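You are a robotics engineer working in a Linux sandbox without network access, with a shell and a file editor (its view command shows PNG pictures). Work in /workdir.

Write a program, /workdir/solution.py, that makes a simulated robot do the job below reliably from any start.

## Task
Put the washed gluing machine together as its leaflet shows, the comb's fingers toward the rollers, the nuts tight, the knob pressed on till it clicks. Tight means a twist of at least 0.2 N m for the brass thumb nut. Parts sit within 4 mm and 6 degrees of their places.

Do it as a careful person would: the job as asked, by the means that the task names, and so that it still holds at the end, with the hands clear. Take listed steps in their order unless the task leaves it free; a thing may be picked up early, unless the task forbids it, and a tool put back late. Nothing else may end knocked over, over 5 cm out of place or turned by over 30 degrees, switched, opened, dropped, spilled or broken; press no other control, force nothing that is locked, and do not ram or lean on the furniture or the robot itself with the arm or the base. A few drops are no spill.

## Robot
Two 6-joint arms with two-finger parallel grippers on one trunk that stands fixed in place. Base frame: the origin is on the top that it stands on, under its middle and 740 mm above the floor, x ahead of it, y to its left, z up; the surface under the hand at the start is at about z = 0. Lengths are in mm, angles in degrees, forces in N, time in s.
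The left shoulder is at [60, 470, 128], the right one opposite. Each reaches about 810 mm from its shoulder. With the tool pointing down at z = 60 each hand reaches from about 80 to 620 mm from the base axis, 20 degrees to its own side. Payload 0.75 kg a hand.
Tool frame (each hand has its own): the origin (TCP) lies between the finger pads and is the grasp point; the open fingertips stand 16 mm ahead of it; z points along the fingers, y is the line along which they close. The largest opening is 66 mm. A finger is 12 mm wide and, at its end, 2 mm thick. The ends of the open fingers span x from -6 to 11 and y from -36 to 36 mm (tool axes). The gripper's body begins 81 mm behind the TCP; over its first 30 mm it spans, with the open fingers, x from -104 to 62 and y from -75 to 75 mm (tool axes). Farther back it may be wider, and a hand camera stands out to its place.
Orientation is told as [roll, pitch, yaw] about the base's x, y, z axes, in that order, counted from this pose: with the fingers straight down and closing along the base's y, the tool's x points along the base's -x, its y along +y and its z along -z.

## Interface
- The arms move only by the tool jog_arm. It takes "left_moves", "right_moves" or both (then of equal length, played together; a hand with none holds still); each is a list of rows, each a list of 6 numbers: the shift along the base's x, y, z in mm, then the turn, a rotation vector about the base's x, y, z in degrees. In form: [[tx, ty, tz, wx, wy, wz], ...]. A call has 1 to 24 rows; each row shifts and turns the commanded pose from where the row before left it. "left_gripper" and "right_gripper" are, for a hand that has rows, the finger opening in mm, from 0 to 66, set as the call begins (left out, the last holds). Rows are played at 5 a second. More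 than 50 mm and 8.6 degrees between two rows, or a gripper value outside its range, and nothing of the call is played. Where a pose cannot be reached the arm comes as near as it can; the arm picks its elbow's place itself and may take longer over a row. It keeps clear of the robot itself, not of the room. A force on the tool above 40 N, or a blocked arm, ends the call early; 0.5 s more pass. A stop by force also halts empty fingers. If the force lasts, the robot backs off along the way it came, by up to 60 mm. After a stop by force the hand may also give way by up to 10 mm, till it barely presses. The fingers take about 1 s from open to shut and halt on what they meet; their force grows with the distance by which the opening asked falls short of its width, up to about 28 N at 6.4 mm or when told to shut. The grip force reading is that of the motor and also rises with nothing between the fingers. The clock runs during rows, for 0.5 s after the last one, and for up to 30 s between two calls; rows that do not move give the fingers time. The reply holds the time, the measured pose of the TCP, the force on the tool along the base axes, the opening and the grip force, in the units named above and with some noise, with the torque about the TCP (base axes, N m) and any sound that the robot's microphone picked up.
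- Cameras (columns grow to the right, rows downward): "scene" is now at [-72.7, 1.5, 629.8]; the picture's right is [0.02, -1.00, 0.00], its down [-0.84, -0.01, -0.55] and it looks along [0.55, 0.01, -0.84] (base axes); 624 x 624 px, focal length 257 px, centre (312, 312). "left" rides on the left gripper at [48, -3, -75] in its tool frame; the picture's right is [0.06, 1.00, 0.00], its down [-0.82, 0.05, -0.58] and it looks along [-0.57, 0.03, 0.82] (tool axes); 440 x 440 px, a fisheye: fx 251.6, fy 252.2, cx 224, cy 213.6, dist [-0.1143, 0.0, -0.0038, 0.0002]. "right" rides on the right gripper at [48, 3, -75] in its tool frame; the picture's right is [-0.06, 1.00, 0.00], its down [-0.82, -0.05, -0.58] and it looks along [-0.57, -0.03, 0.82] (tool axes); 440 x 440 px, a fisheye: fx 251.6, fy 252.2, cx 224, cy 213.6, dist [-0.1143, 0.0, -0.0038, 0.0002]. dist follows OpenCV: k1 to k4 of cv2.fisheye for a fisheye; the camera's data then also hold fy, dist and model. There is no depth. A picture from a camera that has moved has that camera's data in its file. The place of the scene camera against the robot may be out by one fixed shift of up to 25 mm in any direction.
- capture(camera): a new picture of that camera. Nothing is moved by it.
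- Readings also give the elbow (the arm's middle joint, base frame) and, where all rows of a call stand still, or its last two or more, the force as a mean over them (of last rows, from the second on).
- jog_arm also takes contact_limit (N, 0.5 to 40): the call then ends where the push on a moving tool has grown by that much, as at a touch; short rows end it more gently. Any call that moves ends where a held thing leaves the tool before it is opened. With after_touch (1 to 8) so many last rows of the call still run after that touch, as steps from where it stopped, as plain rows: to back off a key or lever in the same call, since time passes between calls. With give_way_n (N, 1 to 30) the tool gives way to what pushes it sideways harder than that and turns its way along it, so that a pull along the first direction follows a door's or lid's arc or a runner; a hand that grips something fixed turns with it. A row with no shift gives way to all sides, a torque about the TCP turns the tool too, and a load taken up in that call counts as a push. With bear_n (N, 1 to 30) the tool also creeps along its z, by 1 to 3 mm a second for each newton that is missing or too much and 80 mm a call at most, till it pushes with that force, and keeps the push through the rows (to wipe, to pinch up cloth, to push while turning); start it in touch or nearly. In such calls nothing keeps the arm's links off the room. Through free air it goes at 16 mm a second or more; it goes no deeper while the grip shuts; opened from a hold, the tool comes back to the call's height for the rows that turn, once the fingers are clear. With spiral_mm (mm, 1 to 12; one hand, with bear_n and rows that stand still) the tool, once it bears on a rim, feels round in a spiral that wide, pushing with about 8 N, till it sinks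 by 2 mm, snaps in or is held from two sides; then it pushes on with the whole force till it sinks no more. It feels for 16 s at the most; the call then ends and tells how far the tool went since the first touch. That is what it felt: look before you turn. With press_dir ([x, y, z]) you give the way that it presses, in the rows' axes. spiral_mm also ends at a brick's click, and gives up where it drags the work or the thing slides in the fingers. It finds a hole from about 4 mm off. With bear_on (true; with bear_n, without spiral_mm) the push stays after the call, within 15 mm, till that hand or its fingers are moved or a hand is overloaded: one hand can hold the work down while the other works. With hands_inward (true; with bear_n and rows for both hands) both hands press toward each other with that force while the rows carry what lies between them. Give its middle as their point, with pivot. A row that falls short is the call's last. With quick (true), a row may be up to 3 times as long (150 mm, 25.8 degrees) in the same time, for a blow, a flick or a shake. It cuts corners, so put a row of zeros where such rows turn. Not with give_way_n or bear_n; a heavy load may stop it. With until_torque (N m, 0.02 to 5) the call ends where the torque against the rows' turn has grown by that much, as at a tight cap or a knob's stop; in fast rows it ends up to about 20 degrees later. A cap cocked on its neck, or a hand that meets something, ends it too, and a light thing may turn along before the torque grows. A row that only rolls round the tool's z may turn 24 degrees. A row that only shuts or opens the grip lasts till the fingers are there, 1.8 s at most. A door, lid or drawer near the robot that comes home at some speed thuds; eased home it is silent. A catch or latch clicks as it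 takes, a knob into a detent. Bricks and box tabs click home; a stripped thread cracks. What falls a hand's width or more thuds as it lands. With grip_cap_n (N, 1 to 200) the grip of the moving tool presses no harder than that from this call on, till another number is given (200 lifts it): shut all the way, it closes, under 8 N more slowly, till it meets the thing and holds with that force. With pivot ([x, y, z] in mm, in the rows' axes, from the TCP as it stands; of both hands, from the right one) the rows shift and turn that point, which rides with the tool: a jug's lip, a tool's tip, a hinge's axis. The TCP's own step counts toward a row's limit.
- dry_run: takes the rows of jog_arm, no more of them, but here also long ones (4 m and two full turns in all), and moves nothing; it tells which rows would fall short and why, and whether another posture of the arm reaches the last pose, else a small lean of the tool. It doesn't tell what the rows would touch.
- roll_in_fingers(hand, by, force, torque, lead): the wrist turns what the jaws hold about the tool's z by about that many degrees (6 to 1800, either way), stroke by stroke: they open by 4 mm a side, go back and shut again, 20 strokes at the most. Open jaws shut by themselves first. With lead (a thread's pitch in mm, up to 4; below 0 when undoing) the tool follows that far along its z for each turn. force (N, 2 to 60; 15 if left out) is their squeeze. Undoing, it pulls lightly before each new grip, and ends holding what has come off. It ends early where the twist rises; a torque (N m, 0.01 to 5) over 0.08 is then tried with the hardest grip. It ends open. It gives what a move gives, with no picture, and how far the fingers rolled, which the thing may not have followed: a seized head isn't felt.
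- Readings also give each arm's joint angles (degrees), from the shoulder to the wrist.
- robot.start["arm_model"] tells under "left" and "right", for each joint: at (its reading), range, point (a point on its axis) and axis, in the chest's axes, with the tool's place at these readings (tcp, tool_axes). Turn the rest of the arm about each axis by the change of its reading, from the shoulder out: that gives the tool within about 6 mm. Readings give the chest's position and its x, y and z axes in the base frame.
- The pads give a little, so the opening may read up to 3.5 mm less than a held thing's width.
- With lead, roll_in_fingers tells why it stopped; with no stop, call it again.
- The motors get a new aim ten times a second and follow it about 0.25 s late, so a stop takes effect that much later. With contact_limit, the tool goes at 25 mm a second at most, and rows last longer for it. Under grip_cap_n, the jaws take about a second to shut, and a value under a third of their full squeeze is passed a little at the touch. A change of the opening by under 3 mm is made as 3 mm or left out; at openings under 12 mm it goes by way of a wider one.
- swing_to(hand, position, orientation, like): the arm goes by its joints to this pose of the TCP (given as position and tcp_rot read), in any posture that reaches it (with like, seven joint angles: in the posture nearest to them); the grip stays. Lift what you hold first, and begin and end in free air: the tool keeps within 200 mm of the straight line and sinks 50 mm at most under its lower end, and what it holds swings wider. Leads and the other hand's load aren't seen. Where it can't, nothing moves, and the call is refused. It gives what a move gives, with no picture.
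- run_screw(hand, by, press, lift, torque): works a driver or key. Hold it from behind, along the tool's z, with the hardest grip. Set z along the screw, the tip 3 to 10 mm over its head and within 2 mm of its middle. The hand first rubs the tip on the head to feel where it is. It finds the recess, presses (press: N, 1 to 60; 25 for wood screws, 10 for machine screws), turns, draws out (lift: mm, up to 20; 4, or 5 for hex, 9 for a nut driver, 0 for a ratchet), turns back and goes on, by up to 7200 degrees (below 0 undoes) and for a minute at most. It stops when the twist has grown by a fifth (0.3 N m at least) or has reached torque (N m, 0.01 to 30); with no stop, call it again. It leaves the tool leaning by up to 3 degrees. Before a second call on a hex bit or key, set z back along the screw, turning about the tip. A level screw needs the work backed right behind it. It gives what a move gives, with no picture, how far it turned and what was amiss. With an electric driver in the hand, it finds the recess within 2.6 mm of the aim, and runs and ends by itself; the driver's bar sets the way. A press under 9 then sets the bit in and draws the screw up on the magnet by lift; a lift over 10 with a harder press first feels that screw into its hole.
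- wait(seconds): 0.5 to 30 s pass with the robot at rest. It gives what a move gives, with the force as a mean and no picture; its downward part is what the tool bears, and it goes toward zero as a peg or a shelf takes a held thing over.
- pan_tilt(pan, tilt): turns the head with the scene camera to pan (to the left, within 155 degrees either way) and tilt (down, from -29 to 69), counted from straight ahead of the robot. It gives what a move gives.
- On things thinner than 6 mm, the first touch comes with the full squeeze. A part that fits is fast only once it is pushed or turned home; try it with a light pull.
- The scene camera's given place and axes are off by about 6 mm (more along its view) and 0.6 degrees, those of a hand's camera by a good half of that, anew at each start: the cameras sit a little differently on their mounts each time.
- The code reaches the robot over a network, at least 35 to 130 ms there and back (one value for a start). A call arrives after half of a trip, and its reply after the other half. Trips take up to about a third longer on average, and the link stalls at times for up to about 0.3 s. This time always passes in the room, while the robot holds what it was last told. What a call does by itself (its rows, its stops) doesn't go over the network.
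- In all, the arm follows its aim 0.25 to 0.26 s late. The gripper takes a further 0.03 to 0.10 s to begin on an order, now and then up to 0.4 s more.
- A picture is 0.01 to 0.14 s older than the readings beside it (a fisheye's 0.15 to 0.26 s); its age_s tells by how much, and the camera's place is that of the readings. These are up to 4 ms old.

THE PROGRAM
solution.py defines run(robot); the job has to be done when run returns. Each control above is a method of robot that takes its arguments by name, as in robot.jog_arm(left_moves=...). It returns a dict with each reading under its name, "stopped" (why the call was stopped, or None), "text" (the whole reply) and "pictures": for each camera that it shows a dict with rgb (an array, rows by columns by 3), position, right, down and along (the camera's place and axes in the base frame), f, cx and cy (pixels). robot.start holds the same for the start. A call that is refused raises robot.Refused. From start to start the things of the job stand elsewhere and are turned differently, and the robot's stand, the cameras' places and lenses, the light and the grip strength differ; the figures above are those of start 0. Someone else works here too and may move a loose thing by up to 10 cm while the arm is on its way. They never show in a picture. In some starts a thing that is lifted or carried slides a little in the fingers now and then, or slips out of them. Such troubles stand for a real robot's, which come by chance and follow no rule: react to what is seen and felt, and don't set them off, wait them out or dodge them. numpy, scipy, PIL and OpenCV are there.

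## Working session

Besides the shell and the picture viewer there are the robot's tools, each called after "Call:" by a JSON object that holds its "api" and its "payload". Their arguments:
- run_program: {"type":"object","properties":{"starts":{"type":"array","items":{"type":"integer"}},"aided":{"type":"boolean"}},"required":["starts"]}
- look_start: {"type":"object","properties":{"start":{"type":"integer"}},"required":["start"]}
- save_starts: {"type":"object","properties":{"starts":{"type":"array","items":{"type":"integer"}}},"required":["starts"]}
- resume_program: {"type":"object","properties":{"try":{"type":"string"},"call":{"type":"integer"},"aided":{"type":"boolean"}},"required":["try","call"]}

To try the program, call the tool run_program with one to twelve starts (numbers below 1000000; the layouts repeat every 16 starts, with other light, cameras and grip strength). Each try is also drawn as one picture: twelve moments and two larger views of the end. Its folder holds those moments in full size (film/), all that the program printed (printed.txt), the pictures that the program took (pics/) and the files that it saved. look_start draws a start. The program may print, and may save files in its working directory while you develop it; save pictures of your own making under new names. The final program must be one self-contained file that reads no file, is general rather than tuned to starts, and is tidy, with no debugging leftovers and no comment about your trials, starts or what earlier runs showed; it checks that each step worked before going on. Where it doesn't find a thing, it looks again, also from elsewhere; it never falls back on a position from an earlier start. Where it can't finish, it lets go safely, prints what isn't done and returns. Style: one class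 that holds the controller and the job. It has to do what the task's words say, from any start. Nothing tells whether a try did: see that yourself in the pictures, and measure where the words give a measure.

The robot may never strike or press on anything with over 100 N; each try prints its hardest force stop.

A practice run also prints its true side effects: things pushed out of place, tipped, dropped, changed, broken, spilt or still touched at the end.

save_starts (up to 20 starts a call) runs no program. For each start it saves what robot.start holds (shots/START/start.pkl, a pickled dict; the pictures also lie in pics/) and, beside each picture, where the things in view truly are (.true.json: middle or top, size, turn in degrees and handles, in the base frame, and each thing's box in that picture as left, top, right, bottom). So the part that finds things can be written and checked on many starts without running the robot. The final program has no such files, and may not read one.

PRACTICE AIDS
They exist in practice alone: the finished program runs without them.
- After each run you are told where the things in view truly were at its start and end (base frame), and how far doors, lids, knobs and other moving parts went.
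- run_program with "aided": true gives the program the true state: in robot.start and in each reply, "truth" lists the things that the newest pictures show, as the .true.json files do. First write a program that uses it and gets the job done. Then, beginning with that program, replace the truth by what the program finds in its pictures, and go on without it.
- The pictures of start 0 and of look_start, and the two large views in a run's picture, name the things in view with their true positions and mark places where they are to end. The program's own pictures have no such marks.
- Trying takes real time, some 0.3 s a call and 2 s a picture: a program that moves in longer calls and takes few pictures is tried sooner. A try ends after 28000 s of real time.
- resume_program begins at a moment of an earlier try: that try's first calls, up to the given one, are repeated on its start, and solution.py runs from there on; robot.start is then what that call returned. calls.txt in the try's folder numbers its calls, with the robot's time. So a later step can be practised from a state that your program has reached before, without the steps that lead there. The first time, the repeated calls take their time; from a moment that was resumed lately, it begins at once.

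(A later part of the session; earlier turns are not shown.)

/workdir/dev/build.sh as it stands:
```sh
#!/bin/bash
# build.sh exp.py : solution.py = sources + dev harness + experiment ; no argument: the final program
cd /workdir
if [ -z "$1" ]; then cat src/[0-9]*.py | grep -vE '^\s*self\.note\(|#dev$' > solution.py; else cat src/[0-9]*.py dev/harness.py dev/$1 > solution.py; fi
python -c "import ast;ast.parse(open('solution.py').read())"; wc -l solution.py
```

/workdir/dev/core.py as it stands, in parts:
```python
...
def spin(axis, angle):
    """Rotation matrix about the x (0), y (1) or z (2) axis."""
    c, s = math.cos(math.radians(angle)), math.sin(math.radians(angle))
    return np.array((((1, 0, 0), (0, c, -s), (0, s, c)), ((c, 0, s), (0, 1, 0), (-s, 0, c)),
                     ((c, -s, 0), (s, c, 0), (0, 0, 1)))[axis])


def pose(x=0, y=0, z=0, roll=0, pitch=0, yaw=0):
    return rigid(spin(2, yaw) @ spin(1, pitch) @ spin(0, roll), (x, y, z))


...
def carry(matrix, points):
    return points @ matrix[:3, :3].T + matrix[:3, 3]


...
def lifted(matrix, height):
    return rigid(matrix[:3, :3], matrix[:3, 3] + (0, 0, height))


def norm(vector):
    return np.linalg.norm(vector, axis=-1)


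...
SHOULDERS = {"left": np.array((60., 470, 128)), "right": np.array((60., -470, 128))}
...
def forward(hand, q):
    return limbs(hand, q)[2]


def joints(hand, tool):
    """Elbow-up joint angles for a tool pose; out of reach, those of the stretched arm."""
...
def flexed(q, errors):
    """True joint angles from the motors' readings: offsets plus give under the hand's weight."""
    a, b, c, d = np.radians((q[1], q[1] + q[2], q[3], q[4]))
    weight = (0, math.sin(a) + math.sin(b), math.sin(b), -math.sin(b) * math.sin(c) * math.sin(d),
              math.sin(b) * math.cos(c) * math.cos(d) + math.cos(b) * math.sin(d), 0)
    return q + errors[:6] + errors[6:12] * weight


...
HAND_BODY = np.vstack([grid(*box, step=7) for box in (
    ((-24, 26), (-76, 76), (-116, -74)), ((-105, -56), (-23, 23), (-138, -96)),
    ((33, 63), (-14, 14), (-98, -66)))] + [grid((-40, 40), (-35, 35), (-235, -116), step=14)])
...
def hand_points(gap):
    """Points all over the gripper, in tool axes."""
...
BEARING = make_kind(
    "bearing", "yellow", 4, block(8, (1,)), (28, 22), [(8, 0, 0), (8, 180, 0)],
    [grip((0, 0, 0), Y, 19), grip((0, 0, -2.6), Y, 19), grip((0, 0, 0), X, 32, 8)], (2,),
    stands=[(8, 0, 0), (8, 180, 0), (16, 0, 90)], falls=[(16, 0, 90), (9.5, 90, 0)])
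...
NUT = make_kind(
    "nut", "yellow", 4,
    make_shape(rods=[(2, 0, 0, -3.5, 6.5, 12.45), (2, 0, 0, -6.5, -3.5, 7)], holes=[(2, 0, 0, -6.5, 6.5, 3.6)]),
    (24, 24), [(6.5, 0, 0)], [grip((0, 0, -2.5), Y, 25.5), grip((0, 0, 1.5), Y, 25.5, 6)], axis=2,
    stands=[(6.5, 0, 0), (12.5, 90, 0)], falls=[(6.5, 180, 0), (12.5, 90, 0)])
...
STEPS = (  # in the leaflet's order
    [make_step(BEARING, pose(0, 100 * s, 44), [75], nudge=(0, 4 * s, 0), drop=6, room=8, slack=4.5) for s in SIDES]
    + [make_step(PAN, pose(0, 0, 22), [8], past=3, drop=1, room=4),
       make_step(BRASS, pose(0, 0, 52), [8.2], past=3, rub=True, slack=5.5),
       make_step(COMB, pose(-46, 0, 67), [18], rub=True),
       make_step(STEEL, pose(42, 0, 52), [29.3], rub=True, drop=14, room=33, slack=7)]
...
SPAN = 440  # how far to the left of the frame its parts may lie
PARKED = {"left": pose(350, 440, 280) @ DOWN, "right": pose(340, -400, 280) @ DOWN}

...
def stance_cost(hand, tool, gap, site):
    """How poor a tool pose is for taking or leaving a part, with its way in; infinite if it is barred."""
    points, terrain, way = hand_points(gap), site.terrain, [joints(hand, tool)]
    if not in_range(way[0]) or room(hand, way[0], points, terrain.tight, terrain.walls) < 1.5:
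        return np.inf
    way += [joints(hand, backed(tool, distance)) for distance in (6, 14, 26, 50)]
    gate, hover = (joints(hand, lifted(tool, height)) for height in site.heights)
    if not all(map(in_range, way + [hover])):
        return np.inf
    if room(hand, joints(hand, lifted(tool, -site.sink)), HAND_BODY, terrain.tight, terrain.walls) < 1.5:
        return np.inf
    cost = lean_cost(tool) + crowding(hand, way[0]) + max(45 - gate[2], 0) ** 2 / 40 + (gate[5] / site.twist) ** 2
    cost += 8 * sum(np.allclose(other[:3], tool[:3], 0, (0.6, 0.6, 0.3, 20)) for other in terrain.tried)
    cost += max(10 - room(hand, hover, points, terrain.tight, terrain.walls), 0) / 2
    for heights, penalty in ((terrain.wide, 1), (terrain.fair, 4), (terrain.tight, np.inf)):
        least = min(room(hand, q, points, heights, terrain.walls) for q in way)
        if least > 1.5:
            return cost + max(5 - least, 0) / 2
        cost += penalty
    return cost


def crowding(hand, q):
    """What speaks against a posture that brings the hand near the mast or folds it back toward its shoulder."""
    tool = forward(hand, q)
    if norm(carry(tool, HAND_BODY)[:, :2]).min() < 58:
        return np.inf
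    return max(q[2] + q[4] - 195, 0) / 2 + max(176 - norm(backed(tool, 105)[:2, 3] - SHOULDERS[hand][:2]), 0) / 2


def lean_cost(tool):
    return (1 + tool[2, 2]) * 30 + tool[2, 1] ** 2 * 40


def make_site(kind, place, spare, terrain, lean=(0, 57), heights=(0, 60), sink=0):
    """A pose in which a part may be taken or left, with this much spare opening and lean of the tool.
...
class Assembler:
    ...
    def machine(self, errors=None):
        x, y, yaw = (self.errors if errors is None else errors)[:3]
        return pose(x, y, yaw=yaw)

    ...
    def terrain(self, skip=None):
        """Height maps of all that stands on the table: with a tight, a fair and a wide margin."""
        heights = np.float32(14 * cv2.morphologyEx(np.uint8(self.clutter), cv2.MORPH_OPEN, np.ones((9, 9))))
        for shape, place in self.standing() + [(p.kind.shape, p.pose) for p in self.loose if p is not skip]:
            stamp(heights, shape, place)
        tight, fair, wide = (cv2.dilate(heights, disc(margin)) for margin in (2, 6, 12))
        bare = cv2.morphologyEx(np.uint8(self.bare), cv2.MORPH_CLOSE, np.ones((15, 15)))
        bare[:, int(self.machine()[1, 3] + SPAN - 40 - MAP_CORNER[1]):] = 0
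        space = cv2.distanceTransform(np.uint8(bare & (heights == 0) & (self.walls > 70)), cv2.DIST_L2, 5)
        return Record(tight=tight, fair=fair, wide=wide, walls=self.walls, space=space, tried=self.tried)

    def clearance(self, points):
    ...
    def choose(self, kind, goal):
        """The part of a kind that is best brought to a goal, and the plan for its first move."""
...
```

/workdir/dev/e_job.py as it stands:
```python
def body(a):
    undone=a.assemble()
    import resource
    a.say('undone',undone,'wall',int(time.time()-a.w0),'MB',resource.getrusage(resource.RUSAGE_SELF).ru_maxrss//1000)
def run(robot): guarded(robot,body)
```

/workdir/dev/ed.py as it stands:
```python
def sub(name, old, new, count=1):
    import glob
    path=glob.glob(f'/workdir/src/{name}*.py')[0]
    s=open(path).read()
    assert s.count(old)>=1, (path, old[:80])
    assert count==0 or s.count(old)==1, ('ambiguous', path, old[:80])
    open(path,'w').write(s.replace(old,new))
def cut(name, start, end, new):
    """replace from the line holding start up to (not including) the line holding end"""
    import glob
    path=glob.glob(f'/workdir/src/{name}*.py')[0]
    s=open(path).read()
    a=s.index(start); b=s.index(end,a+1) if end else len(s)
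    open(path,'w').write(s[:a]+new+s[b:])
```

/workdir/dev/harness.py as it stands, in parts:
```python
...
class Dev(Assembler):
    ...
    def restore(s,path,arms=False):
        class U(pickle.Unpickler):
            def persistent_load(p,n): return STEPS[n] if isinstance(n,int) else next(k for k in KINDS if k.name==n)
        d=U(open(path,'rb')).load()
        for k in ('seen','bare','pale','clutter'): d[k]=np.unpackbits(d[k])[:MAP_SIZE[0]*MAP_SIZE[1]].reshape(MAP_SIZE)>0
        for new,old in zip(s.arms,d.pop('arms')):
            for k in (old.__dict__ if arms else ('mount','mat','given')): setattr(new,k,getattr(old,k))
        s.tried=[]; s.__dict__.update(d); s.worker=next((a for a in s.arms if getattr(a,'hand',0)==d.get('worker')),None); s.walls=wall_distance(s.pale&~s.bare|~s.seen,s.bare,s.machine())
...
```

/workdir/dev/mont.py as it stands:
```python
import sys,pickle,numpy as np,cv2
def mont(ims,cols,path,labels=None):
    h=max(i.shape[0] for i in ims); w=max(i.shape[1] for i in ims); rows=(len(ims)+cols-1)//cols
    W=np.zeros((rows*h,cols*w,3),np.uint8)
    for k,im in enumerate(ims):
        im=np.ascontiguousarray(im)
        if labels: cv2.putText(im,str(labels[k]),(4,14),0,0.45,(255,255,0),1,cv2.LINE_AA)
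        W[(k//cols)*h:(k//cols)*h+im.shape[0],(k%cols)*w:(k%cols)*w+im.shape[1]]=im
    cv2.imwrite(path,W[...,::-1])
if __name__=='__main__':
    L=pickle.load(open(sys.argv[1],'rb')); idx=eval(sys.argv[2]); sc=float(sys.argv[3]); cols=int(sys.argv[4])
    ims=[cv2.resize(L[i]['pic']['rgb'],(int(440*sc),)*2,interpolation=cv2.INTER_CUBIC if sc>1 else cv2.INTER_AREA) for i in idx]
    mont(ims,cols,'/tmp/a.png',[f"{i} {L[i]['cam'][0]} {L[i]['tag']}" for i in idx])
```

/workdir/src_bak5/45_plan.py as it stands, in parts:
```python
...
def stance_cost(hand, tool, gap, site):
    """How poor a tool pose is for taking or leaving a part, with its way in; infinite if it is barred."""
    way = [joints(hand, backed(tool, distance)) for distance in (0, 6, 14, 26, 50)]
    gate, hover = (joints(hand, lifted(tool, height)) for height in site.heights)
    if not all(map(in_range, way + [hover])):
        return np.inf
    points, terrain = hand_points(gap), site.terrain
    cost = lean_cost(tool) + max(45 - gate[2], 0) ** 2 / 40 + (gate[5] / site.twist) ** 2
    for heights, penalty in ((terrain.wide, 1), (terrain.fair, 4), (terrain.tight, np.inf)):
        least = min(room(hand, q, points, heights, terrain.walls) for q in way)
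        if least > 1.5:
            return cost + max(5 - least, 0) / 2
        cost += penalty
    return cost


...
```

```bash
cd /workdir/dev; python - <<'EOF'
from ed import *
cut('45','def crowding(hand, q):','def lean_cost','''def crowding(hand, q, points, errors):
    """What speaks against a posture near the mast, or near a foot, which the robot shuns by its own readings."""
    read = carry(lifted(forward(hand, 2 * q - flexed(q, errors)), -3), points)
    spare = min(np.maximum(norm(read[:, :2] - (x, y)) - radius, read[:, 2] - top).min() for x, y, radius, top in FEET)
    if spare < -2 or norm(carry(forward(hand, q), HAND_BODY)[:, :2]).min() < 58:
        return np.inf
    return 2 * max(12 - spare, 0)


''')
sub('45','''    cost = lean_cost(tool) + crowding(hand, way[0]) + max(45 - gate[2], 0) ** 2 / 40 + (gate[5] / site.twist) ** 2
''','''    cost = lean_cost(tool) + max(45 - gate[2], 0) ** 2 / 40 + (gate[5] / site.twist) ** 2
    cost += crowding(hand, way[0], points, terrain.errors[hand])
''')
sub('40','''PARKED = {''','''FEET = ((60, 470, 118, 76), (60, -470, 118, 76), (0, 0, 60, 50))  # no hand may go there: x, y, radius, top
PARKED = {''')
sub('50','''        return Record(tight=tight, fair=fair, wide=wide, walls=self.walls, space=space, tried=self.tried)
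''','''        return Record(tight=tight, fair=fair, wide=wide, walls=self.walls, space=space, tried=self.tried,
                      errors={arm.hand: self.errors[arm.span] for arm in self.arms})
''')
EOF
cat t_plan6.py | head -40; ls ../runs/044_start200 ../cache | head -60 | tr '\n' ' '
```

```text
from lib import *
exec(open('/workdir/dev/harness.py').read())
rng=np.random.default_rng(int(sys.argv[1]))
for run,ck in (('040_start77',11),('040_start73',13),('040_start76',17),('040_start75',4),('040_start75',3)):
    a=Dev.__new__(Dev); a.arms=[Record(),Record()]; a.restore(f'/workdir/runs/{run}/ck{max(ck,1)}.pkl'); a.note=lambda *x:None
    step=STEPS[len(a.fitted)]; kind=step.kind
    a.loose=[p for p in a.loose if p.kind is not kind]; T=a.terrain(); base=list(a.loose)
    for rest in kind.falls:
      res=[]
      for trial in range(4):
        while True:
            P=pose(rng.uniform(100,500),rng.uniform(-450,100) if max(kind.plan)<100 else rng.uniform(0,400),yaw=rng.uniform(0,360))@rest
            if below(T.space,carry(P,kind.cloud)).min()>3 and on_table(carry(P,kind.cloud),a.walls): break
        p=Record(kind=kind,pose=P,quality=1.5,shown=1,scale=1); a.loose=base+[p]; t0=time.time(); out=[]
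        for rep in range(5):
            heights = (np.array((step.gate + 10, step.hover)) - step.room) * step.back[2]
            goal = make_site(kind, lifted(a.machine() @ step.seat, step.room), 5, a.terrain(), step.lean, heights)
            try: p,pl=a.choose(kind,goal)
            except Setback: out.append('NONE'); break
            if pl.end is goal: out.append('seat'); break
            out.append('%s%.0f'%(pl.hand[0],tilt(kind,pl.place,goal.place)))
            p.pose=pl.place
            if kind is CAP and 20<tilt(kind,pl.place,goal.place)<60: p.pose=pose(*pl.place[:2,3],6,yaw=math.degrees(math.atan2(pl.place[1,0],pl.place[0,0])))
        res.append('(%.0f,%.0f) %s %.0fs'%(*P[:2,3],'>'.join(out),time.time()-t0))
      print(kind.name,rest[2].round(),' | '.join(res),flush=True)
../cache: 10.pkl 104.pkl 12.pkl 14.pkl 15.pkl 19.pkl 2.pkl 200.pkl 201.pkl 202.pkl 203.pkl 204.pkl 205.pkl 206.pkl 207.pkl 208.pkl 209.pkl 210.pkl 211.pkl 212.pkl 213.pkl 214.pkl 215.pkl 22.pkl 220.pkl 23.pkl 28.pkl 3.pkl 32.pkl 35.pkl 40.pkl 42.pkl 45.pkl 48.pkl 49.pkl 5.pkl 50.pkl 51.pkl 52.pkl 56.pkl 58.pkl 61.pkl 69.pkl 7.pkl 70.pkl 71.pkl 72.pkl 73.pkl 74.pkl 75.pkl 76.pkl 77.pkl 78.pkl 79.pkl 81.pkl 82.pkl 83.pkl 84.pkl 85.pkl 
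```

```bash
cd /workdir/dev; cat > t_plan7.py <<'EOF'
from lib import *
exec(open('/workdir/dev/harness.py').read())
def load_state(run,ck):
    a=Dev.__new__(Dev); a.arms=[Record(hand=h,span=slice(3+18*k,21+18*k)) for k,h in enumerate(('right','left'))]; a.restore(f'/workdir/runs/{run}/ck{ck}.pkl'); a.note=lambda *x:None; return a
def plan(a,p,step):
    kind=step.kind; base=[x for x in a.loose if x.kind is not kind]; keep=a.loose; a.loose=base+[p]; out=[]; t0=time.time()
    heights = (np.array((step.gate + 10, step.hover)) - step.room) * step.back[2]
    goal = make_site(kind, lifted(a.machine() @ step.seat, step.room), 5, a.terrain(), step.lean, heights, step.room - step.drop)
    try:
        p,pl=a.choose(kind,goal); out='%s %.0f %s tilt%.0f cr%.0f'%(pl.hand[0],pl.cost,pl.end is goal,math.degrees(math.acos(-pl.pick[2,2])),crowding(pl.hand,joints(pl.hand,pl.pick),hand_points(pl.hold.width+pl.spare),a.terrain().errors[pl.hand]))
    except Setback: out='NONE'
    a.loose=keep
    return out+' %.0fs'%(time.time()-t0)
if __name__=='__main__':
    for run,ck,xy in (('044_start200',1,(202,-403)),('044_start203',8,(146,-344)),('044_start206',12,(149,-357)),('045_start212',8,(118,-324)),('045_start213',8,(152,-366))):
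        a=load_state(run,ck); p=min(a.loose,key=lambda p:norm(p.pose[:2,3]-xy))
        print(run,p.kind.name,p.pose[:3,3],[plan(a,p,STEPS[k]) for k in ((0,9) if p.kind is BEARING else (13,16))])
    for run in ('044_start200','044_start206','045_start208'):
        a=load_state(run,12)
        for ang in (0,60):
            print(run,ang,[(r,plan(a,Record(kind=NUT,pose=pose(*(SHOULDERS['right']+spin(2,ang)@X*r)[:2],6.5),quality=1.5,shown=1,scale=1),STEPS[16])) for r in (116,122,128,136)],flush=True)
EOF
python t_plan7.py
```

```text
Still running in the background as job /tmp/bash_jobs.1000/dea456442e6e (pid 2757).
```

```bash
cat /tmp/bash_jobs.1000/dea456442e6e/stdout /tmp/bash_jobs.1000/dea456442e6e/stderr
```

```text
044_start200 bearing [ 202.55 -402.68    7.74] ['NONE 490s', 'r 185 False tilt36 cr8 20s']
044_start203 bearing [ 146.76 -344.37    7.86] ['r 16 False tilt27 cr0 69s', 'r 31 False tilt27 cr0 12s']
044_start206 nut [ 149.79 -356.90    6.15] ['r 22 False tilt18 cr0 3s', 'r 21 False tilt18 cr0 3s']
045_start212 bearing [ 118.05 -323.69    7.66] ['r 182 False tilt54 cr5 36s', 'r 23 True tilt36 cr10 0s']
045_start213 bearing [ 151.73 -366.28    7.51] ['r 183 False tilt45 cr7 33s', 'r 26 True tilt45 cr7 11s']
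044_start200 0 [(116, 'NONE 4s'), (122, 'NONE 4s'), (128, 'r 63 False tilt45 cr27 3s'), (136, 'r 39 False tilt18 cr18 3s')]
044_start200 60 [(116, 'NONE 5s'), (122, 'NONE 6s'), (128, 'r 64 False tilt45 cr27 3s'), (136, 'r 41 False tilt27 cr16 4s')]
044_start206 0 [(116, 'NONE 5s'), (122, 'r 51 False tilt27 cr26 4s'), (128, 'r 37 False tilt18 cr15 3s'), (136, 'r 21 False tilt18 cr0 3s')]
044_start206 60 [(116, 'NONE 5s'), (122, 'r 52 False tilt27 cr26 4s'), (128, 'r 37 False tilt18 cr15 4s'), (136, 'r 21 False tilt18 cr0 3s')]
045_start208 0 [(116, 'r 49 False tilt27 cr25 3s'), (122, 'r 37 False tilt27 cr13 3s'), (128, 'r 25 False tilt27 cr1 3s'), (136, 'r 21 False tilt18 cr0 3s')]
045_start208 60 [(116, 'r 50 False tilt27 cr25 3s'), (122, 'r 37 False tilt27 cr13 3s'), (128, 'r 25 False tilt27 cr1 3s'), (136, 'r 24 False tilt18 cr0 4s')]
```

```bash
cd /workdir/dev; timeout 500 python - <<'EOF'
from t_plan7 import *
a=load_state('044_start200',1); p=min(a.loose,key=lambda p:norm(p.pose[:2,3]-(202,-403))); print(plan(a,p,STEPS[1]))
EOF
./build.sh e_job.py
```

```text
r 24 True tilt36 cr10 7s
2212 solution.py
```

Call:
{"api": "run_program", "payload": {"starts": [1007,200,203,216,219,222,223,228,229]}}

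```text
start 1007: the program ran to its end; ended at 1795 s after 945 calls; force stops 0; side effects: none; picture: runs/049_start1007/film.png
truly, at the start (base frame, mm): glue pan middle [463.0, -14.0, 14.0], turned 80.0 degrees; bronze half bearing middle [394.0, -222.0, 8.0], turned -94.0 degrees; white spacer block middle [437.0, -305.0, 21.0], turned -47.0 degrees; bronze half bearing middle [326.0, -251.0, 8.0], turned -89.0 degrees; black cap bar middle [166.0, -11.0, 6.0], turned 154.0 degrees; bronze half bearing middle [328.0, -462.0, 8.0], turned -121.0 degrees; white spacer block middle [532.0, -407.0, 21.0], turned 76.0 degrees; bronze half bearing middle [298.0, -337.0, 8.0], turned -87.0 degrees; black cap bar middle [185.0, -309.0, 6.0], turned 145.0 degrees; brass glue roller middle [139.0, 206.0, 38.0], turned -176.0 degrees; rubber feed roller middle [208.0, 219.0, 28.0], turned -176.0 degrees; steel metering roller middle [267.0, 223.0, 27.0], turned -176.0 degrees; pick-off comb middle [363.0, 213.0, 11.0], turned 97.0 degrees; brass thumb nut middle [258.0, -548.0, 7.0], turned -73.0 degrees; brass thumb nut middle [85.0, -109.0, 7.0], turned -52.0 degrees; brass thumb nut middle [529.0, -327.0, 7.0], turned -52.0 degrees
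truly, at the end (base frame, mm): glue pan middle [299.0, -50.0, 22.0], turned 90.0 degrees; white spacer block middle [300.0, 51.0, 73.0], turned -90.0 degrees; bronze half bearing middle [300.0, -150.0, 102.0], turned -90.0 degrees; black cap bar middle [299.0, 50.0, 117.0], turned -90.0 degrees; bronze half bearing middle [300.0, 51.0, 44.0], turned 90.0 degrees; white spacer block middle [300.0, -150.0, 73.0], turned 90.0 degrees; bronze half bearing middle [300.0, 50.0, 102.0], turned 90.0 degrees; black cap bar middle [300.0, -150.0, 117.0], turned 90.0 degrees; brass glue roller middle [299.0, -56.0, 52.0], turned -180.0 degrees; rubber feed roller middle [300.0, -50.0, 94.0], turned 180.0 degrees; steel metering roller middle [342.0, -49.0, 52.0], turned -180.0 degrees; pick-off comb middle [262.0, -50.0, 67.0], turned -90.0 degrees; brass thumb nut middle [325.0, -150.0, 130.0], turned -9.0 degrees; brass thumb nut middle [325.0, 50.0, 130.0], turned 86.0 degrees; brass thumb nut middle [275.0, -150.0, 130.0], turned 73.0 degrees; brass thumb nut middle [275.0, 50.0, 130.0], turned -56.0 degrees
[57 200s cpu95] complete [298.00 -46.00]
[945 1795s cpu248] undone [] wall 2104 MB 329

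start 200: the program ran to its end; ended at 2228 s after 1114 calls; force stops 0; side effects: none; picture: runs/049_start200/film.png
truly, at the start (base frame, mm): 
truly, at the end (base frame, mm): glue pan middle [200.0, -1.0, 22.0], turned -90.0 degrees; bronze half bearing middle [200.0, 100.0, 44.0], turned -90.0 degrees; white spacer block middle [200.0, 100.0, 73.0], turned -90.0 degrees; bronze half bearing middle [200.0, -100.0, 102.0], turned -90.0 degrees; black cap bar middle [200.0, -100.0, 117.0], turned 90.0 degrees; white spacer block middle [200.0, -100.0, 73.0], turned 90.0 degrees; bronze half bearing middle [200.0, 100.0, 102.0], turned 90.0 degrees; black cap bar middle [199.0, 100.0, 117.0], turned -90.0 degrees; brass glue roller middle [199.0, -6.0, 52.0], turned 180.0 degrees; rubber feed roller middle [200.0, 0.0, 94.0], turned -180.0 degrees; steel metering roller middle [242.0, 1.0, 52.0], turned 180.0 degrees; pick-off comb middle [163.0, 0.0, 67.0], turned -90.0 degrees; brass thumb nut middle [225.0, 100.0, 130.0], turned 16.0 degrees; brass thumb nut middle [175.0, -100.0, 130.0], turned 22.0 degrees; brass thumb nut middle [175.0, 100.0, 130.0], turned -124.0 degrees; brass thumb nut middle [225.0, -100.0, 130.0], turned -175.0 degrees
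[57 211s cpu102] comb:2 [199.00   2.00]
Setback: the nut has swung round in the fingers.
[1114 2228s cpu427] undone [] wall 2642 MB 373

start 203: the program ran to its end; ended at 2691 s after 1335 calls; force stops 0; side effects: none; picture: runs/049_start203/film.png
truly, at the start (base frame, mm): glue pan middle [441.0, -44.0, 14.0], turned 92.0 degrees; bronze half bearing middle [305.0, -264.0, 8.0], turned 111.0 degrees; white spacer block middle [235.0, -444.0, 21.0], turned 75.0 degrees; bronze half bearing middle [223.0, -347.0, 8.0], turned -74.0 degrees; black cap bar middle [191.0, -58.0, 6.0], turned -26.0 degrees; bronze half bearing middle [289.0, -364.0, 8.0], turned -155.0 degrees; white spacer block middle [471.0, -400.0, 21.0], turned 135.0 degrees; bronze half bearing middle [149.0, -344.0, 8.0], turned -86.0 degrees; black cap bar middle [408.0, -494.0, 6.0], turned -149.0 degrees; brass glue roller middle [160.0, 172.0, 38.0], turned -164.0 degrees; rubber feed roller middle [224.0, 199.0, 28.0], turned -164.0 degrees; steel metering roller middle [282.0, 216.0, 27.0], turned -164.0 degrees; pick-off comb middle [499.0, 183.0, 11.0], turned -93.0 degrees; brass thumb nut middle [116.0, -133.0, 7.0], turned 25.0 degrees; brass thumb nut middle [537.0, -439.0, 7.0], turned 9.0 degrees; brass thumb nut middle [487.0, -157.0, 7.0], turned 22.0 degrees
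truly, at the end (base frame, mm): glue pan middle [301.0, -49.0, 22.0], turned 90.0 degrees; bronze half bearing middle [300.0, 50.0, 44.0], turned -90.0 degrees; white spacer block middle [300.0, -150.0, 73.0], turned 90.0 degrees; bronze half bearing middle [300.0, 50.0, 102.0], turned 90.0 degrees; black cap bar middle [300.0, -151.0, 117.0], turned 90.0 degrees; white spacer block middle [300.0, 50.0, 73.0], turned 90.0 degrees; bronze half bearing middle [300.0, -150.0, 102.0], turned -90.0 degrees; black cap bar middle [300.0, 49.0, 117.0], turned -90.0 degrees; brass glue roller middle [300.0, -57.0, 52.0], turned -180.0 degrees; rubber feed roller middle [300.0, -51.0, 94.0], turned 0.0 degrees; steel metering roller middle [342.0, -51.0, 52.0], turned 180.0 degrees; pick-off comb middle [262.0, -50.0, 67.0], turned -90.0 degrees; brass thumb nut middle [325.0, -150.0, 130.0], turned -64.0 degrees; brass thumb nut middle [275.0, 50.0, 130.0], turned 74.0 degrees; brass thumb nut middle [275.0, -150.0, 130.0], turned -82.0 degrees; brass thumb nut middle [325.0, 50.0, 130.0], turned 63.0 degrees
[53 186s cpu88] complete [300.00 -51.00]
Setback: the comb slipped out of the left hand.
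Setback: the steel roller does not lie where it was seen.
Setback: the spacer does not go in.
Setback: the spacer does not go home.
Setback: the spacer has swung round in the fingers.
Setback: the cap bar slipped out of the left hand.
Setback: the nut slipped out of the right hand.
[1335 2690s cpu442] undone [] wall 3018 MB 367

start 216: the program ran to its end; ended at 2550 s after 1264 calls; force stops 0; side effects: none; picture: runs/049_start216/film.png
truly, at the start (base frame, mm): 
truly, at the end (base frame, mm): glue pan middle [201.0, 0.0, 22.0], turned -90.0 degrees; bronze half bearing middle [200.0, 100.0, 44.0], turned 90.0 degrees; white spacer block middle [200.0, 100.0, 73.0], turned -90.0 degrees; bronze half bearing middle [200.0, -100.0, 102.0], turned -90.0 degrees; black cap bar middle [200.0, 100.0, 117.0], turned -90.0 degrees; white spacer block middle [200.0, -100.0, 73.0], turned 90.0 degrees; bronze half bearing middle [200.0, 100.0, 102.0], turned -90.0 degrees; black cap bar middle [200.0, -100.0, 117.0], turned 90.0 degrees; brass glue roller middle [200.0, -6.0, 52.0], turned -180.0 degrees; rubber feed roller middle [200.0, -1.0, 94.0], turned -180.0 degrees; steel metering roller middle [242.0, 0.0, 52.0], turned 0.0 degrees; pick-off comb middle [162.0, 0.0, 67.0], turned -90.0 degrees; brass thumb nut middle [175.0, 100.0, 130.0], turned -8.0 degrees; brass thumb nut middle [175.0, -100.0, 130.0], turned 19.0 degrees; brass thumb nut middle [225.0, -100.0, 130.0], turned 91.0 degrees; brass thumb nut middle [225.0, 100.0, 130.0], turned 161.0 degrees
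[53 198s cpu99] complete [200.00   3.00]
Setback: the bearing does not lie where it was seen.
Setback: the steel roller does not lie where it was seen.
Setback: the nut has swung round in the fingers.
[1264 2550s cpu539] undone [] wall 3005 MB 381

start 219: the program ran to its end; ended at 1850 s after 962 calls; force stops 0; side effects: none; picture: runs/049_start219/film.png
truly, at the start (base frame, mm): glue pan middle [441.0, -44.0, 14.0], turned 92.0 degrees; bronze half bearing middle [305.0, -264.0, 8.0], turned 111.0 degrees; white spacer block middle [235.0, -444.0, 21.0], turned 75.0 degrees; bronze half bearing middle [223.0, -347.0, 8.0], turned -74.0 degrees; black cap bar middle [191.0, -58.0, 6.0], turned -26.0 degrees; bronze half bearing middle [289.0, -364.0, 8.0], turned -155.0 degrees; white spacer block middle [471.0, -400.0, 21.0], turned 135.0 degrees; bronze half bearing middle [149.0, -344.0, 8.0], turned -86.0 degrees; black cap bar middle [408.0, -494.0, 6.0], turned -149.0 degrees; brass glue roller middle [160.0, 172.0, 38.0], turned -164.0 degrees; rubber feed roller middle [224.0, 199.0, 28.0], turned -164.0 degrees; steel metering roller middle [282.0, 216.0, 27.0], turned -164.0 degrees; pick-off comb middle [498.0, 184.0, 11.0], turned -93.0 degrees; brass thumb nut middle [116.0, -133.0, 7.0], turned 25.0 degrees; brass thumb nut middle [537.0, -438.0, 7.0], turned 9.0 degrees; brass thumb nut middle [487.0, -157.0, 7.0], turned 22.0 degrees
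truly, at the end (base frame, mm): glue pan middle [301.0, -49.0, 22.0], turned 90.0 degrees; bronze half bearing middle [300.0, 50.0, 44.0], turned -90.0 degrees; white spacer block middle [300.0, 51.0, 73.0], turned -90.0 degrees; bronze half bearing middle [300.0, 50.0, 102.0], turned 90.0 degrees; black cap bar middle [300.0, 50.0, 117.0], turned 90.0 degrees; white spacer block middle [300.0, -150.0, 73.0], turned 90.0 degrees; bronze half bearing middle [300.0, -150.0, 102.0], turned -90.0 degrees; black cap bar middle [300.0, -150.0, 117.0], turned -90.0 degrees; brass glue roller middle [300.0, -56.0, 52.0], turned -180.0 degrees; rubber feed roller middle [300.0, -49.0, 94.0], turned 0.0 degrees; steel metering roller middle [342.0, -51.0, 52.0], turned 180.0 degrees; pick-off comb middle [263.0, -50.0, 67.0], turned -90.0 degrees; brass thumb nut middle [275.0, 50.0, 130.0], turned 16.0 degrees; brass thumb nut middle [325.0, -150.0, 130.0], turned 54.0 degrees; brass thumb nut middle [275.0, -150.0, 130.0], turned -72.0 degrees; brass thumb nut middle [325.0, 50.0, 130.0], turned 93.0 degrees
[53 188s cpu90] complete [300.00 -51.00]
[962 1850s cpu273] undone [] wall 2148 MB 376

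start 222: the program ran to its end; ended at 1766 s after 909 calls; force stops 0; side effects: none; picture: runs/049_start222/film.png
truly, at the start (base frame, mm): glue pan middle [362.0, -109.0, 14.0], turned 103.0 degrees; bronze half bearing middle [101.0, -326.0, 8.0], turned -40.0 degrees; white spacer block middle [268.0, -544.0, 21.0], turned -92.0 degrees; bronze half bearing middle [21.0, -292.0, 8.0], turned -89.0 degrees; black cap bar middle [199.0, -318.0, 6.0], turned 10.0 degrees; bronze half bearing middle [514.0, -420.0, 8.0], turned -150.0 degrees; white spacer block middle [203.0, -236.0, 21.0], turned 41.0 degrees; bronze half bearing middle [235.0, -446.0, 8.0], turned -85.0 degrees; black cap bar middle [239.0, -397.0, 6.0], turned -82.0 degrees; brass glue roller middle [145.0, 218.0, 38.0], turned -164.0 degrees; rubber feed roller middle [210.0, 245.0, 28.0], turned -164.0 degrees; steel metering roller middle [267.0, 262.0, 27.0], turned -164.0 degrees; pick-off comb middle [403.0, 299.0, 19.0], turned 6.0 degrees; brass thumb nut middle [28.0, -224.0, 7.0], turned 136.0 degrees; brass thumb nut middle [367.0, -480.0, 7.0], turned -19.0 degrees; brass thumb nut middle [150.0, -357.0, 7.0], turned -89.0 degrees
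truly, at the end (base frame, mm): glue pan middle [201.0, -49.0, 22.0], turned 90.0 degrees; white spacer block middle [200.0, -150.0, 73.0], turned -90.0 degrees; bronze half bearing middle [200.0, -150.0, 102.0], turned 90.0 degrees; black cap bar middle [201.0, -150.0, 117.0], turned -89.0 degrees; bronze half bearing middle [200.0, 50.0, 44.0], turned 90.0 degrees; white spacer block middle [200.0, 50.0, 73.0], turned -90.0 degrees; bronze half bearing middle [200.0, 50.0, 102.0], turned 90.0 degrees; black cap bar middle [200.0, 50.0, 117.0], turned 90.0 degrees; brass glue roller middle [200.0, -56.0, 52.0], turned -180.0 degrees; rubber feed roller middle [200.0, -51.0, 94.0], turned -180.0 degrees; steel metering roller middle [242.0, -49.0, 52.0], turned 180.0 degrees; pick-off comb middle [163.0, -50.0, 67.0], turned -90.0 degrees; brass thumb nut middle [225.0, 50.0, 130.0], turned 89.0 degrees; brass thumb nut middle [175.0, 50.0, 130.0], turned 53.0 degrees; brass thumb nut middle [175.0, -150.0, 130.0], turned -54.0 degrees; brass thumb nut middle [225.0, -150.0, 130.0], turned 13.0 degrees
[55 194s cpu90] complete [201.00 -49.00]
[909 1766s cpu257] undone [] wall 2142 MB 360

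start 223: the program ran to its end; ended at 1967 s after 1048 calls; force stops 0; side effects: none; picture: runs/049_start223/film.png
truly, at the start (base frame, mm): glue pan middle [463.0, -14.0, 14.0], turned 80.0 degrees; bronze half bearing middle [393.0, -222.0, 8.0], turned -94.0 degrees; white spacer block middle [437.0, -305.0, 21.0], turned -47.0 degrees; bronze half bearing middle [326.0, -251.0, 8.0], turned -89.0 degrees; black cap bar middle [166.0, -11.0, 6.0], turned 154.0 degrees; bronze half bearing middle [328.0, -462.0, 8.0], turned -121.0 degrees; white spacer block middle [532.0, -407.0, 21.0], turned 76.0 degrees; bronze half bearing middle [298.0, -337.0, 8.0], turned -87.0 degrees; black cap bar middle [185.0, -309.0, 6.0], turned 145.0 degrees; brass glue roller middle [139.0, 206.0, 38.0], turned -176.0 degrees; rubber feed roller middle [208.0, 219.0, 28.0], turned -176.0 degrees; steel metering roller middle [268.0, 223.0, 27.0], turned -176.0 degrees; pick-off comb middle [363.0, 213.0, 11.0], turned 97.0 degrees; brass thumb nut middle [258.0, -548.0, 7.0], turned -73.0 degrees; brass thumb nut middle [85.0, -109.0, 7.0], turned -52.0 degrees; brass thumb nut middle [529.0, -327.0, 7.0], turned -52.0 degrees
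truly, at the end (base frame, mm): glue pan middle [301.0, -49.0, 22.0], turned 90.0 degrees; white spacer block middle [300.0, 50.0, 73.0], turned -90.0 degrees; bronze half bearing middle [300.0, -150.0, 102.0], turned -90.0 degrees; black cap bar middle [299.0, 50.0, 117.0], turned -90.0 degrees; bronze half bearing middle [300.0, 50.0, 44.0], turned 90.0 degrees; white spacer block middle [300.0, -150.0, 73.0], turned 90.0 degrees; bronze half bearing middle [300.0, 50.0, 102.0], turned 90.0 degrees; black cap bar middle [300.0, -150.0, 117.0], turned 90.0 degrees; brass glue roller middle [300.0, -56.0, 52.0], turned -180.0 degrees; rubber feed roller middle [300.0, -50.0, 94.0], turned 0.0 degrees; steel metering roller middle [342.0, -51.0, 52.0], turned 0.0 degrees; pick-off comb middle [262.0, -51.0, 67.0], turned -90.0 degrees; brass thumb nut middle [325.0, -150.0, 130.0], turned -27.0 degrees; brass thumb nut middle [325.0, 50.0, 130.0], turned 67.0 degrees; brass thumb nut middle [275.0, -150.0, 130.0], turned 62.0 degrees; brass thumb nut middle [275.0, 50.0, 130.0], turned -45.0 degrees
[54 192s cpu87] complete [298.00 -46.00]
Setback: the bearing does not lie where it was seen.
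Setback: the cap bar slipped out of the right hand.
Setback: the cap bar slipped out of the right hand.
[1048 1966s cpu273] undone [] wall 2226 MB 336

start 228: the program ran to its end; ended at 2123 s after 1125 calls; force stops 1, the hardest at 40 N; side effects: none; picture: runs/049_start228/film.png
truly, at the start (base frame, mm): glue pan middle [451.0, -44.0, 14.0], turned 95.0 degrees; bronze half bearing middle [167.0, -90.0, 8.0], turned -143.0 degrees; white spacer block middle [312.0, -285.0, 21.0], turned 158.0 degrees; bronze half bearing middle [119.0, -324.0, 8.0], turned -130.0 degrees; black cap bar middle [445.0, -175.0, 6.0], turned -67.0 degrees; bronze half bearing middle [164.0, -226.0, 8.0], turned -60.0 degrees; white spacer block middle [254.0, -517.0, 21.0], turned -1.0 degrees; bronze half bearing middle [278.0, -350.0, 8.0], turned -125.0 degrees; black cap bar middle [476.0, -349.0, 6.0], turned 105.0 degrees; brass glue roller middle [159.0, 262.0, 38.0], turned 178.0 degrees; rubber feed roller middle [228.0, 267.0, 28.0], turned 178.0 degrees; steel metering roller middle [288.0, 264.0, 27.0], turned 178.0 degrees; pick-off comb middle [498.0, 275.0, 11.0], turned 89.0 degrees; brass thumb nut middle [378.0, -384.0, 7.0], turned -1.0 degrees; brass thumb nut middle [208.0, -543.0, 7.0], turned -2.0 degrees; brass thumb nut middle [333.0, -384.0, 7.0], turned -77.0 degrees
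truly, at the end (base frame, mm): glue pan middle [299.0, -49.0, 22.0], turned 90.0 degrees; bronze half bearing middle [300.0, 50.0, 44.0], turned -90.0 degrees; white spacer block middle [300.0, -150.0, 73.0], turned 89.0 degrees; bronze half bearing middle [300.0, -150.0, 102.0], turned 90.0 degrees; black cap bar middle [300.0, -150.0, 117.0], turned 90.0 degrees; white spacer block middle [300.0, 50.0, 73.0], turned 90.0 degrees; bronze half bearing middle [300.0, 50.0, 102.0], turned 90.0 degrees; black cap bar middle [300.0, 50.0, 117.0], turned 90.0 degrees; brass glue roller middle [300.0, -56.0, 52.0], turned 180.0 degrees; rubber feed roller middle [300.0, -49.0, 94.0], turned 180.0 degrees; steel metering roller middle [342.0, -51.0, 52.0], turned 180.0 degrees; pick-off comb middle [263.0, -51.0, 67.0], turned -90.0 degrees; brass thumb nut middle [275.0, 50.0, 130.0], turned 80.0 degrees; brass thumb nut middle [325.0, -150.0, 130.0], turned 87.0 degrees; brass thumb nut middle [325.0, 50.0, 130.0], turned 33.0 degrees; brass thumb nut middle [275.0, -150.0, 130.0], turned 28.0 degrees
[61 213s cpu102] complete [299.00 -51.00]
Setback: the right arm was halted: stopped in row 1 (right hand): the force on the tool passed its limit at 40 N (the readings are from after the stop); the commanded pose is now the measured one.
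Setback: the right arm does not get to where it is sent.
Setback: the right arm was halted: stopped in row 4 (right hand): the held thing left the tool; the commanded pose is now the measured one.
[1125 2123s cpu292] undone [] wall 2543 MB 363

start 229: the program ran to its end; ended at 2089 s after 1116 calls; force stops 0; side effects: none; picture: runs/049_start229/film.png
truly, at the start (base frame, mm): glue pan middle [474.0, 17.0, 14.0], turned -94.0 degrees; bronze half bearing middle [491.0, -535.0, 8.0], turned 41.0 degrees; white spacer block middle [269.0, -450.0, 21.0], turned -48.0 degrees; bronze half bearing middle [306.0, -320.0, 8.0], turned -71.0 degrees; black cap bar middle [444.0, -149.0, 6.0], turned 46.0 degrees; bronze half bearing middle [256.0, -213.0, 8.0], turned -90.0 degrees; white spacer block middle [217.0, -95.0, 21.0], turned -174.0 degrees; bronze half bearing middle [149.0, -363.0, 8.0], turned -96.0 degrees; black cap bar middle [381.0, -390.0, 6.0], turned 122.0 degrees; brass glue roller middle [180.0, 287.0, 38.0], turned 175.0 degrees; rubber feed roller middle [250.0, 288.0, 28.0], turned 175.0 degrees; steel metering roller middle [310.0, 282.0, 27.0], turned 175.0 degrees; pick-off comb middle [452.0, 310.0, 19.0], turned 18.0 degrees; brass thumb nut middle [369.0, -519.0, 7.0], turned -155.0 degrees; brass thumb nut middle [127.0, -86.0, 7.0], turned 8.0 degrees; brass thumb nut middle [229.0, -255.0, 7.0], turned -76.0 degrees
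truly, at the end (base frame, mm): glue pan middle [299.0, -51.0, 22.0], turned -90.0 degrees; bronze half bearing middle [300.0, 50.0, 44.0], turned 90.0 degrees; white spacer block middle [300.0, 50.0, 73.0], turned 90.0 degrees; bronze half bearing middle [300.0, 50.0, 102.0], turned 90.0 degrees; black cap bar middle [300.0, -150.0, 117.0], turned -90.0 degrees; white spacer block middle [300.0, -150.0, 73.0], turned 90.0 degrees; bronze half bearing middle [300.0, -150.0, 102.0], turned -90.0 degrees; black cap bar middle [300.0, 50.0, 117.0], turned -90.0 degrees; brass glue roller middle [300.0, -56.0, 52.0], turned -180.0 degrees; rubber feed roller middle [300.0, -49.0, 94.0], turned -180.0 degrees; steel metering roller middle [342.0, -51.0, 52.0], turned -180.0 degrees; pick-off comb middle [262.0, -51.0, 67.0], turned -90.0 degrees; brass thumb nut middle [325.0, -150.0, 130.0], turned -95.0 degrees; brass thumb nut middle [325.0, 50.0, 130.0], turned 43.0 degrees; brass thumb nut middle [275.0, 50.0, 130.0], turned 3.0 degrees; brass thumb nut middle [275.0, -150.0, 130.0], turned -4.0 degrees
[55 179s cpu80] complete [305.00 -54.00]
Setback: the left arm does not get to where it is sent.
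Setback: the rubber roller slipped out of the left hand.
[1116 2089s cpu309] undone [] wall 2408 MB 337
```

```bash
cd /workdir/dev; ./build.sh; for r in 228 229 200 216; do echo == $r; grep -B7 -A3 -E "SETBACK.*(limit|sent|swung|left the tool)" ../runs/049_start$r/notes.txt | sed -E 's/^\[[0-9]+ //; s/ +/ /g; s/\.00//g' | cut -c1-230; done
```

```text
2084 solution.py
== 228
1572s L195] line_up 2 [-0.75 -0.19 -0.26] [ 0.04 0.05 -0.42]
1592s L196] line_up 3 [-0.74 0.05 1.13] [ 0.18 0.02 -0.23]
1609s L197] line_up 2 [0.57 0.02 0.97] [-0.27 -0.02 -0.34]
1628s L198] line_up 3 [0.49 0.17 0.15] [-0.06 0.19 -0.74]
1646s L199] line_up 2 [-0.37 0.34 -0.83] [-0.20 0.29 -0.13]
1651s L199] IDLE 7 0.08
1654s L199] STOP stopped in row 1 (right hand): the force on the tool passed its limit at 40 N (the reading
1654s L199] SETBACK the right arm was halted: stopped in row 1 (right hand): the force on the tool passed its limit at 40 N (the readings are from after the stop); the commanded pose is now the measured one do:2075 tighten:1962 dr
1661s L200] ===== 15 nut
1665s L201] SETBACK the right arm does not get to where it is sent do:2075 tighten:1956 regrip:1943 line_up:1340
1676s L202] ===== 15 nut
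1683s L203] line_up 2 [ 0.52 0.25 -0.67] [0.18 0.02 0.06]
1687s L203] IDLE 1 0.1
--
2060s L235] line_up 2 [ 0.47 1.34 -0.23] [ 0.24 0.11 -0.44]
2078s L235] TEXT [-5.31 -0.45 2.08 4.66 1.98 -8.37] []
2078s L236] hold 0.69 104 [ 0.13 -0.03 0.75 -0.27 0.30 0.35] frame 0.72 192
2078s L236] FEEL [-0.91 -1.30 0.51]
2082s L237] CHECK [ 0.01 -1.55 -0.70 1.80 -0 0.81] 2.27
2082s L237] PRESS right [ 0 0.87 -0.50] -1.04
2087s L237] STOP stopped in row 4 (right hand): the held thing left the tool; the commanded pose is now the
2087s L237] SETBACK the right arm was halted: stopped in row 4 (right hand): the held thing left the tool; the commanded pose is now the measured one do:2075 press_home:2003 travel:1426 follow:1306 play:2200 play:1285
2094s L238] ===== 17 knob
2094s L239] CHECK [ 0.32 -2.20 -0.27 0.88 -0 0.50] 2.56
2094s L239] PRESS right [ 0 0.87 -0.50] -1.04
== 229
371s L53] miss [-0.14 0.21 0.44 -0.02 0.91 -0.07]
372s L53] gap 51.4 31.6
374s L54] hold 0.78 202 [-0.48 0.21 -1.32 0.02 -1.03 0.15] frame 0.65 295
380s L54] TEXT [-0.30 -5.56 9.76 1.47 -6.34 -0.47] []
381s L54] TEXT [-0.28 -5.57 9.35 1.35 -6.19 -0.49] []
381s L55] hold 0.72 201 [-0.84 -0.11 -0.58 -0.02 0.46 -0.14] frame 0.78 176
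384s L56] hold 0.61 167 [ 1.41 0.17 -4.48 -0.02 6.51 -0.15] frame 0.76 499
384s L56] SETBACK the left arm does not get to where it is sent do:2074 mount:1859 put_in:1846 insert:1825 peck:1796 line_up:1340
388s L57] hold 0.31 176 [0 0 0 0 0 0] frame 0.60 129
399s L58] hold 0.24 168 [0 0 0 0 0 0] frame 0.69 295
404s L58] set [-1.11 -3.60 3.61 -1.14 -0.83 -0.08]
== 200
1660s L196] gap 24.8 28.3
1662s L197] hold 0.79 70 [ 0.70 0.20 -2.25 0.14 2.36 -0] frame 0.74 143
1666s L198] hold 0.68 68 [ 0.46 0.03 -0.78 -0.16 -3.29 -0] frame 0.79 317
1668s L199] hold 0.71 68 [-0.18 -0.03 0.29 0.10 -0.71 0] frame 0.79 307
1674s L199] line_up 3 [-0.14 -0.19 -0.35] [ 0.05 -0.04 0.11]
1675s L200] hold 0.73 67 [ 0.11 -0.08 -0.70 0.03 17.69 0.03] frame 0.76 273
1675s L200] PECK False [0 0 0] [ 0.56 1.69 9.25 -14.83 8.51 -0.04] short 1.5 [-0.5, 2.0, 12.5]
1677s L200] SETBACK the nut has swung round in the fingers do:2074 mount:1859 start_nut:1925 insert:1825 peck:1794 check_hold:1780
1678s L201] hold 0.70 67 [ 0.07 0.01 -0.15 0.12 -1.03 -0.04] frame 0.77 302
1684s L202] hold 0.78 67 [-0 -0.01 0.02 0.24 -0.08 -0.07] frame 0.69 232
1688s L202] set [ 1.73 -0.81 0.18 0.02 -0.09 -0.24]
== 216
1861s L212] gap 24.8 33.5
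1863s L213] hold 0.73 72 [-1.14 0.09 -0.34 0.17 3.26 -0] frame 0 0
1867s L214] hold 0.73 71 [ 0.15 0.04 -0.35 0.14 0.27 -0.01] frame 0.69 321
1869s L215] hold 0.76 72 [ 0.11 -0.02 -0.07 -0.09 0.46 0.01] frame 0.72 306
1877s L215] line_up 4 [-0.61 -0.02 0.11] [ 0.03 -0.07 0.26]
1879s L216] hold 0.73 72 [-0.10 -0.01 0.43 -0.24 16.45 0.08] frame 0.66 292
1879s L216] PECK False [0 0 0] [ 3.08 3.49 9.95 -13.24 7.88 -0.19] short 1.83 [0.0, 2.3, 12.0]
1880s L216] SETBACK the nut has swung round in the fingers do:2074 mount:1859 start_nut:1925 insert:1825 peck:1794 check_hold:1780
1882s L217] hold 0.74 70 [ 0.17 -0.04 -0.54 -0.06 -0.17 0.02] frame 0.69 328
1889s L218] hold 0.79 70 [ 0.07 -0.06 -0.08 -0.33 0.41 0.12] frame 0.79 25
1893s L218] set [ 1.90 0.95 -0.93 0.04 -0.23 -0.08]
```

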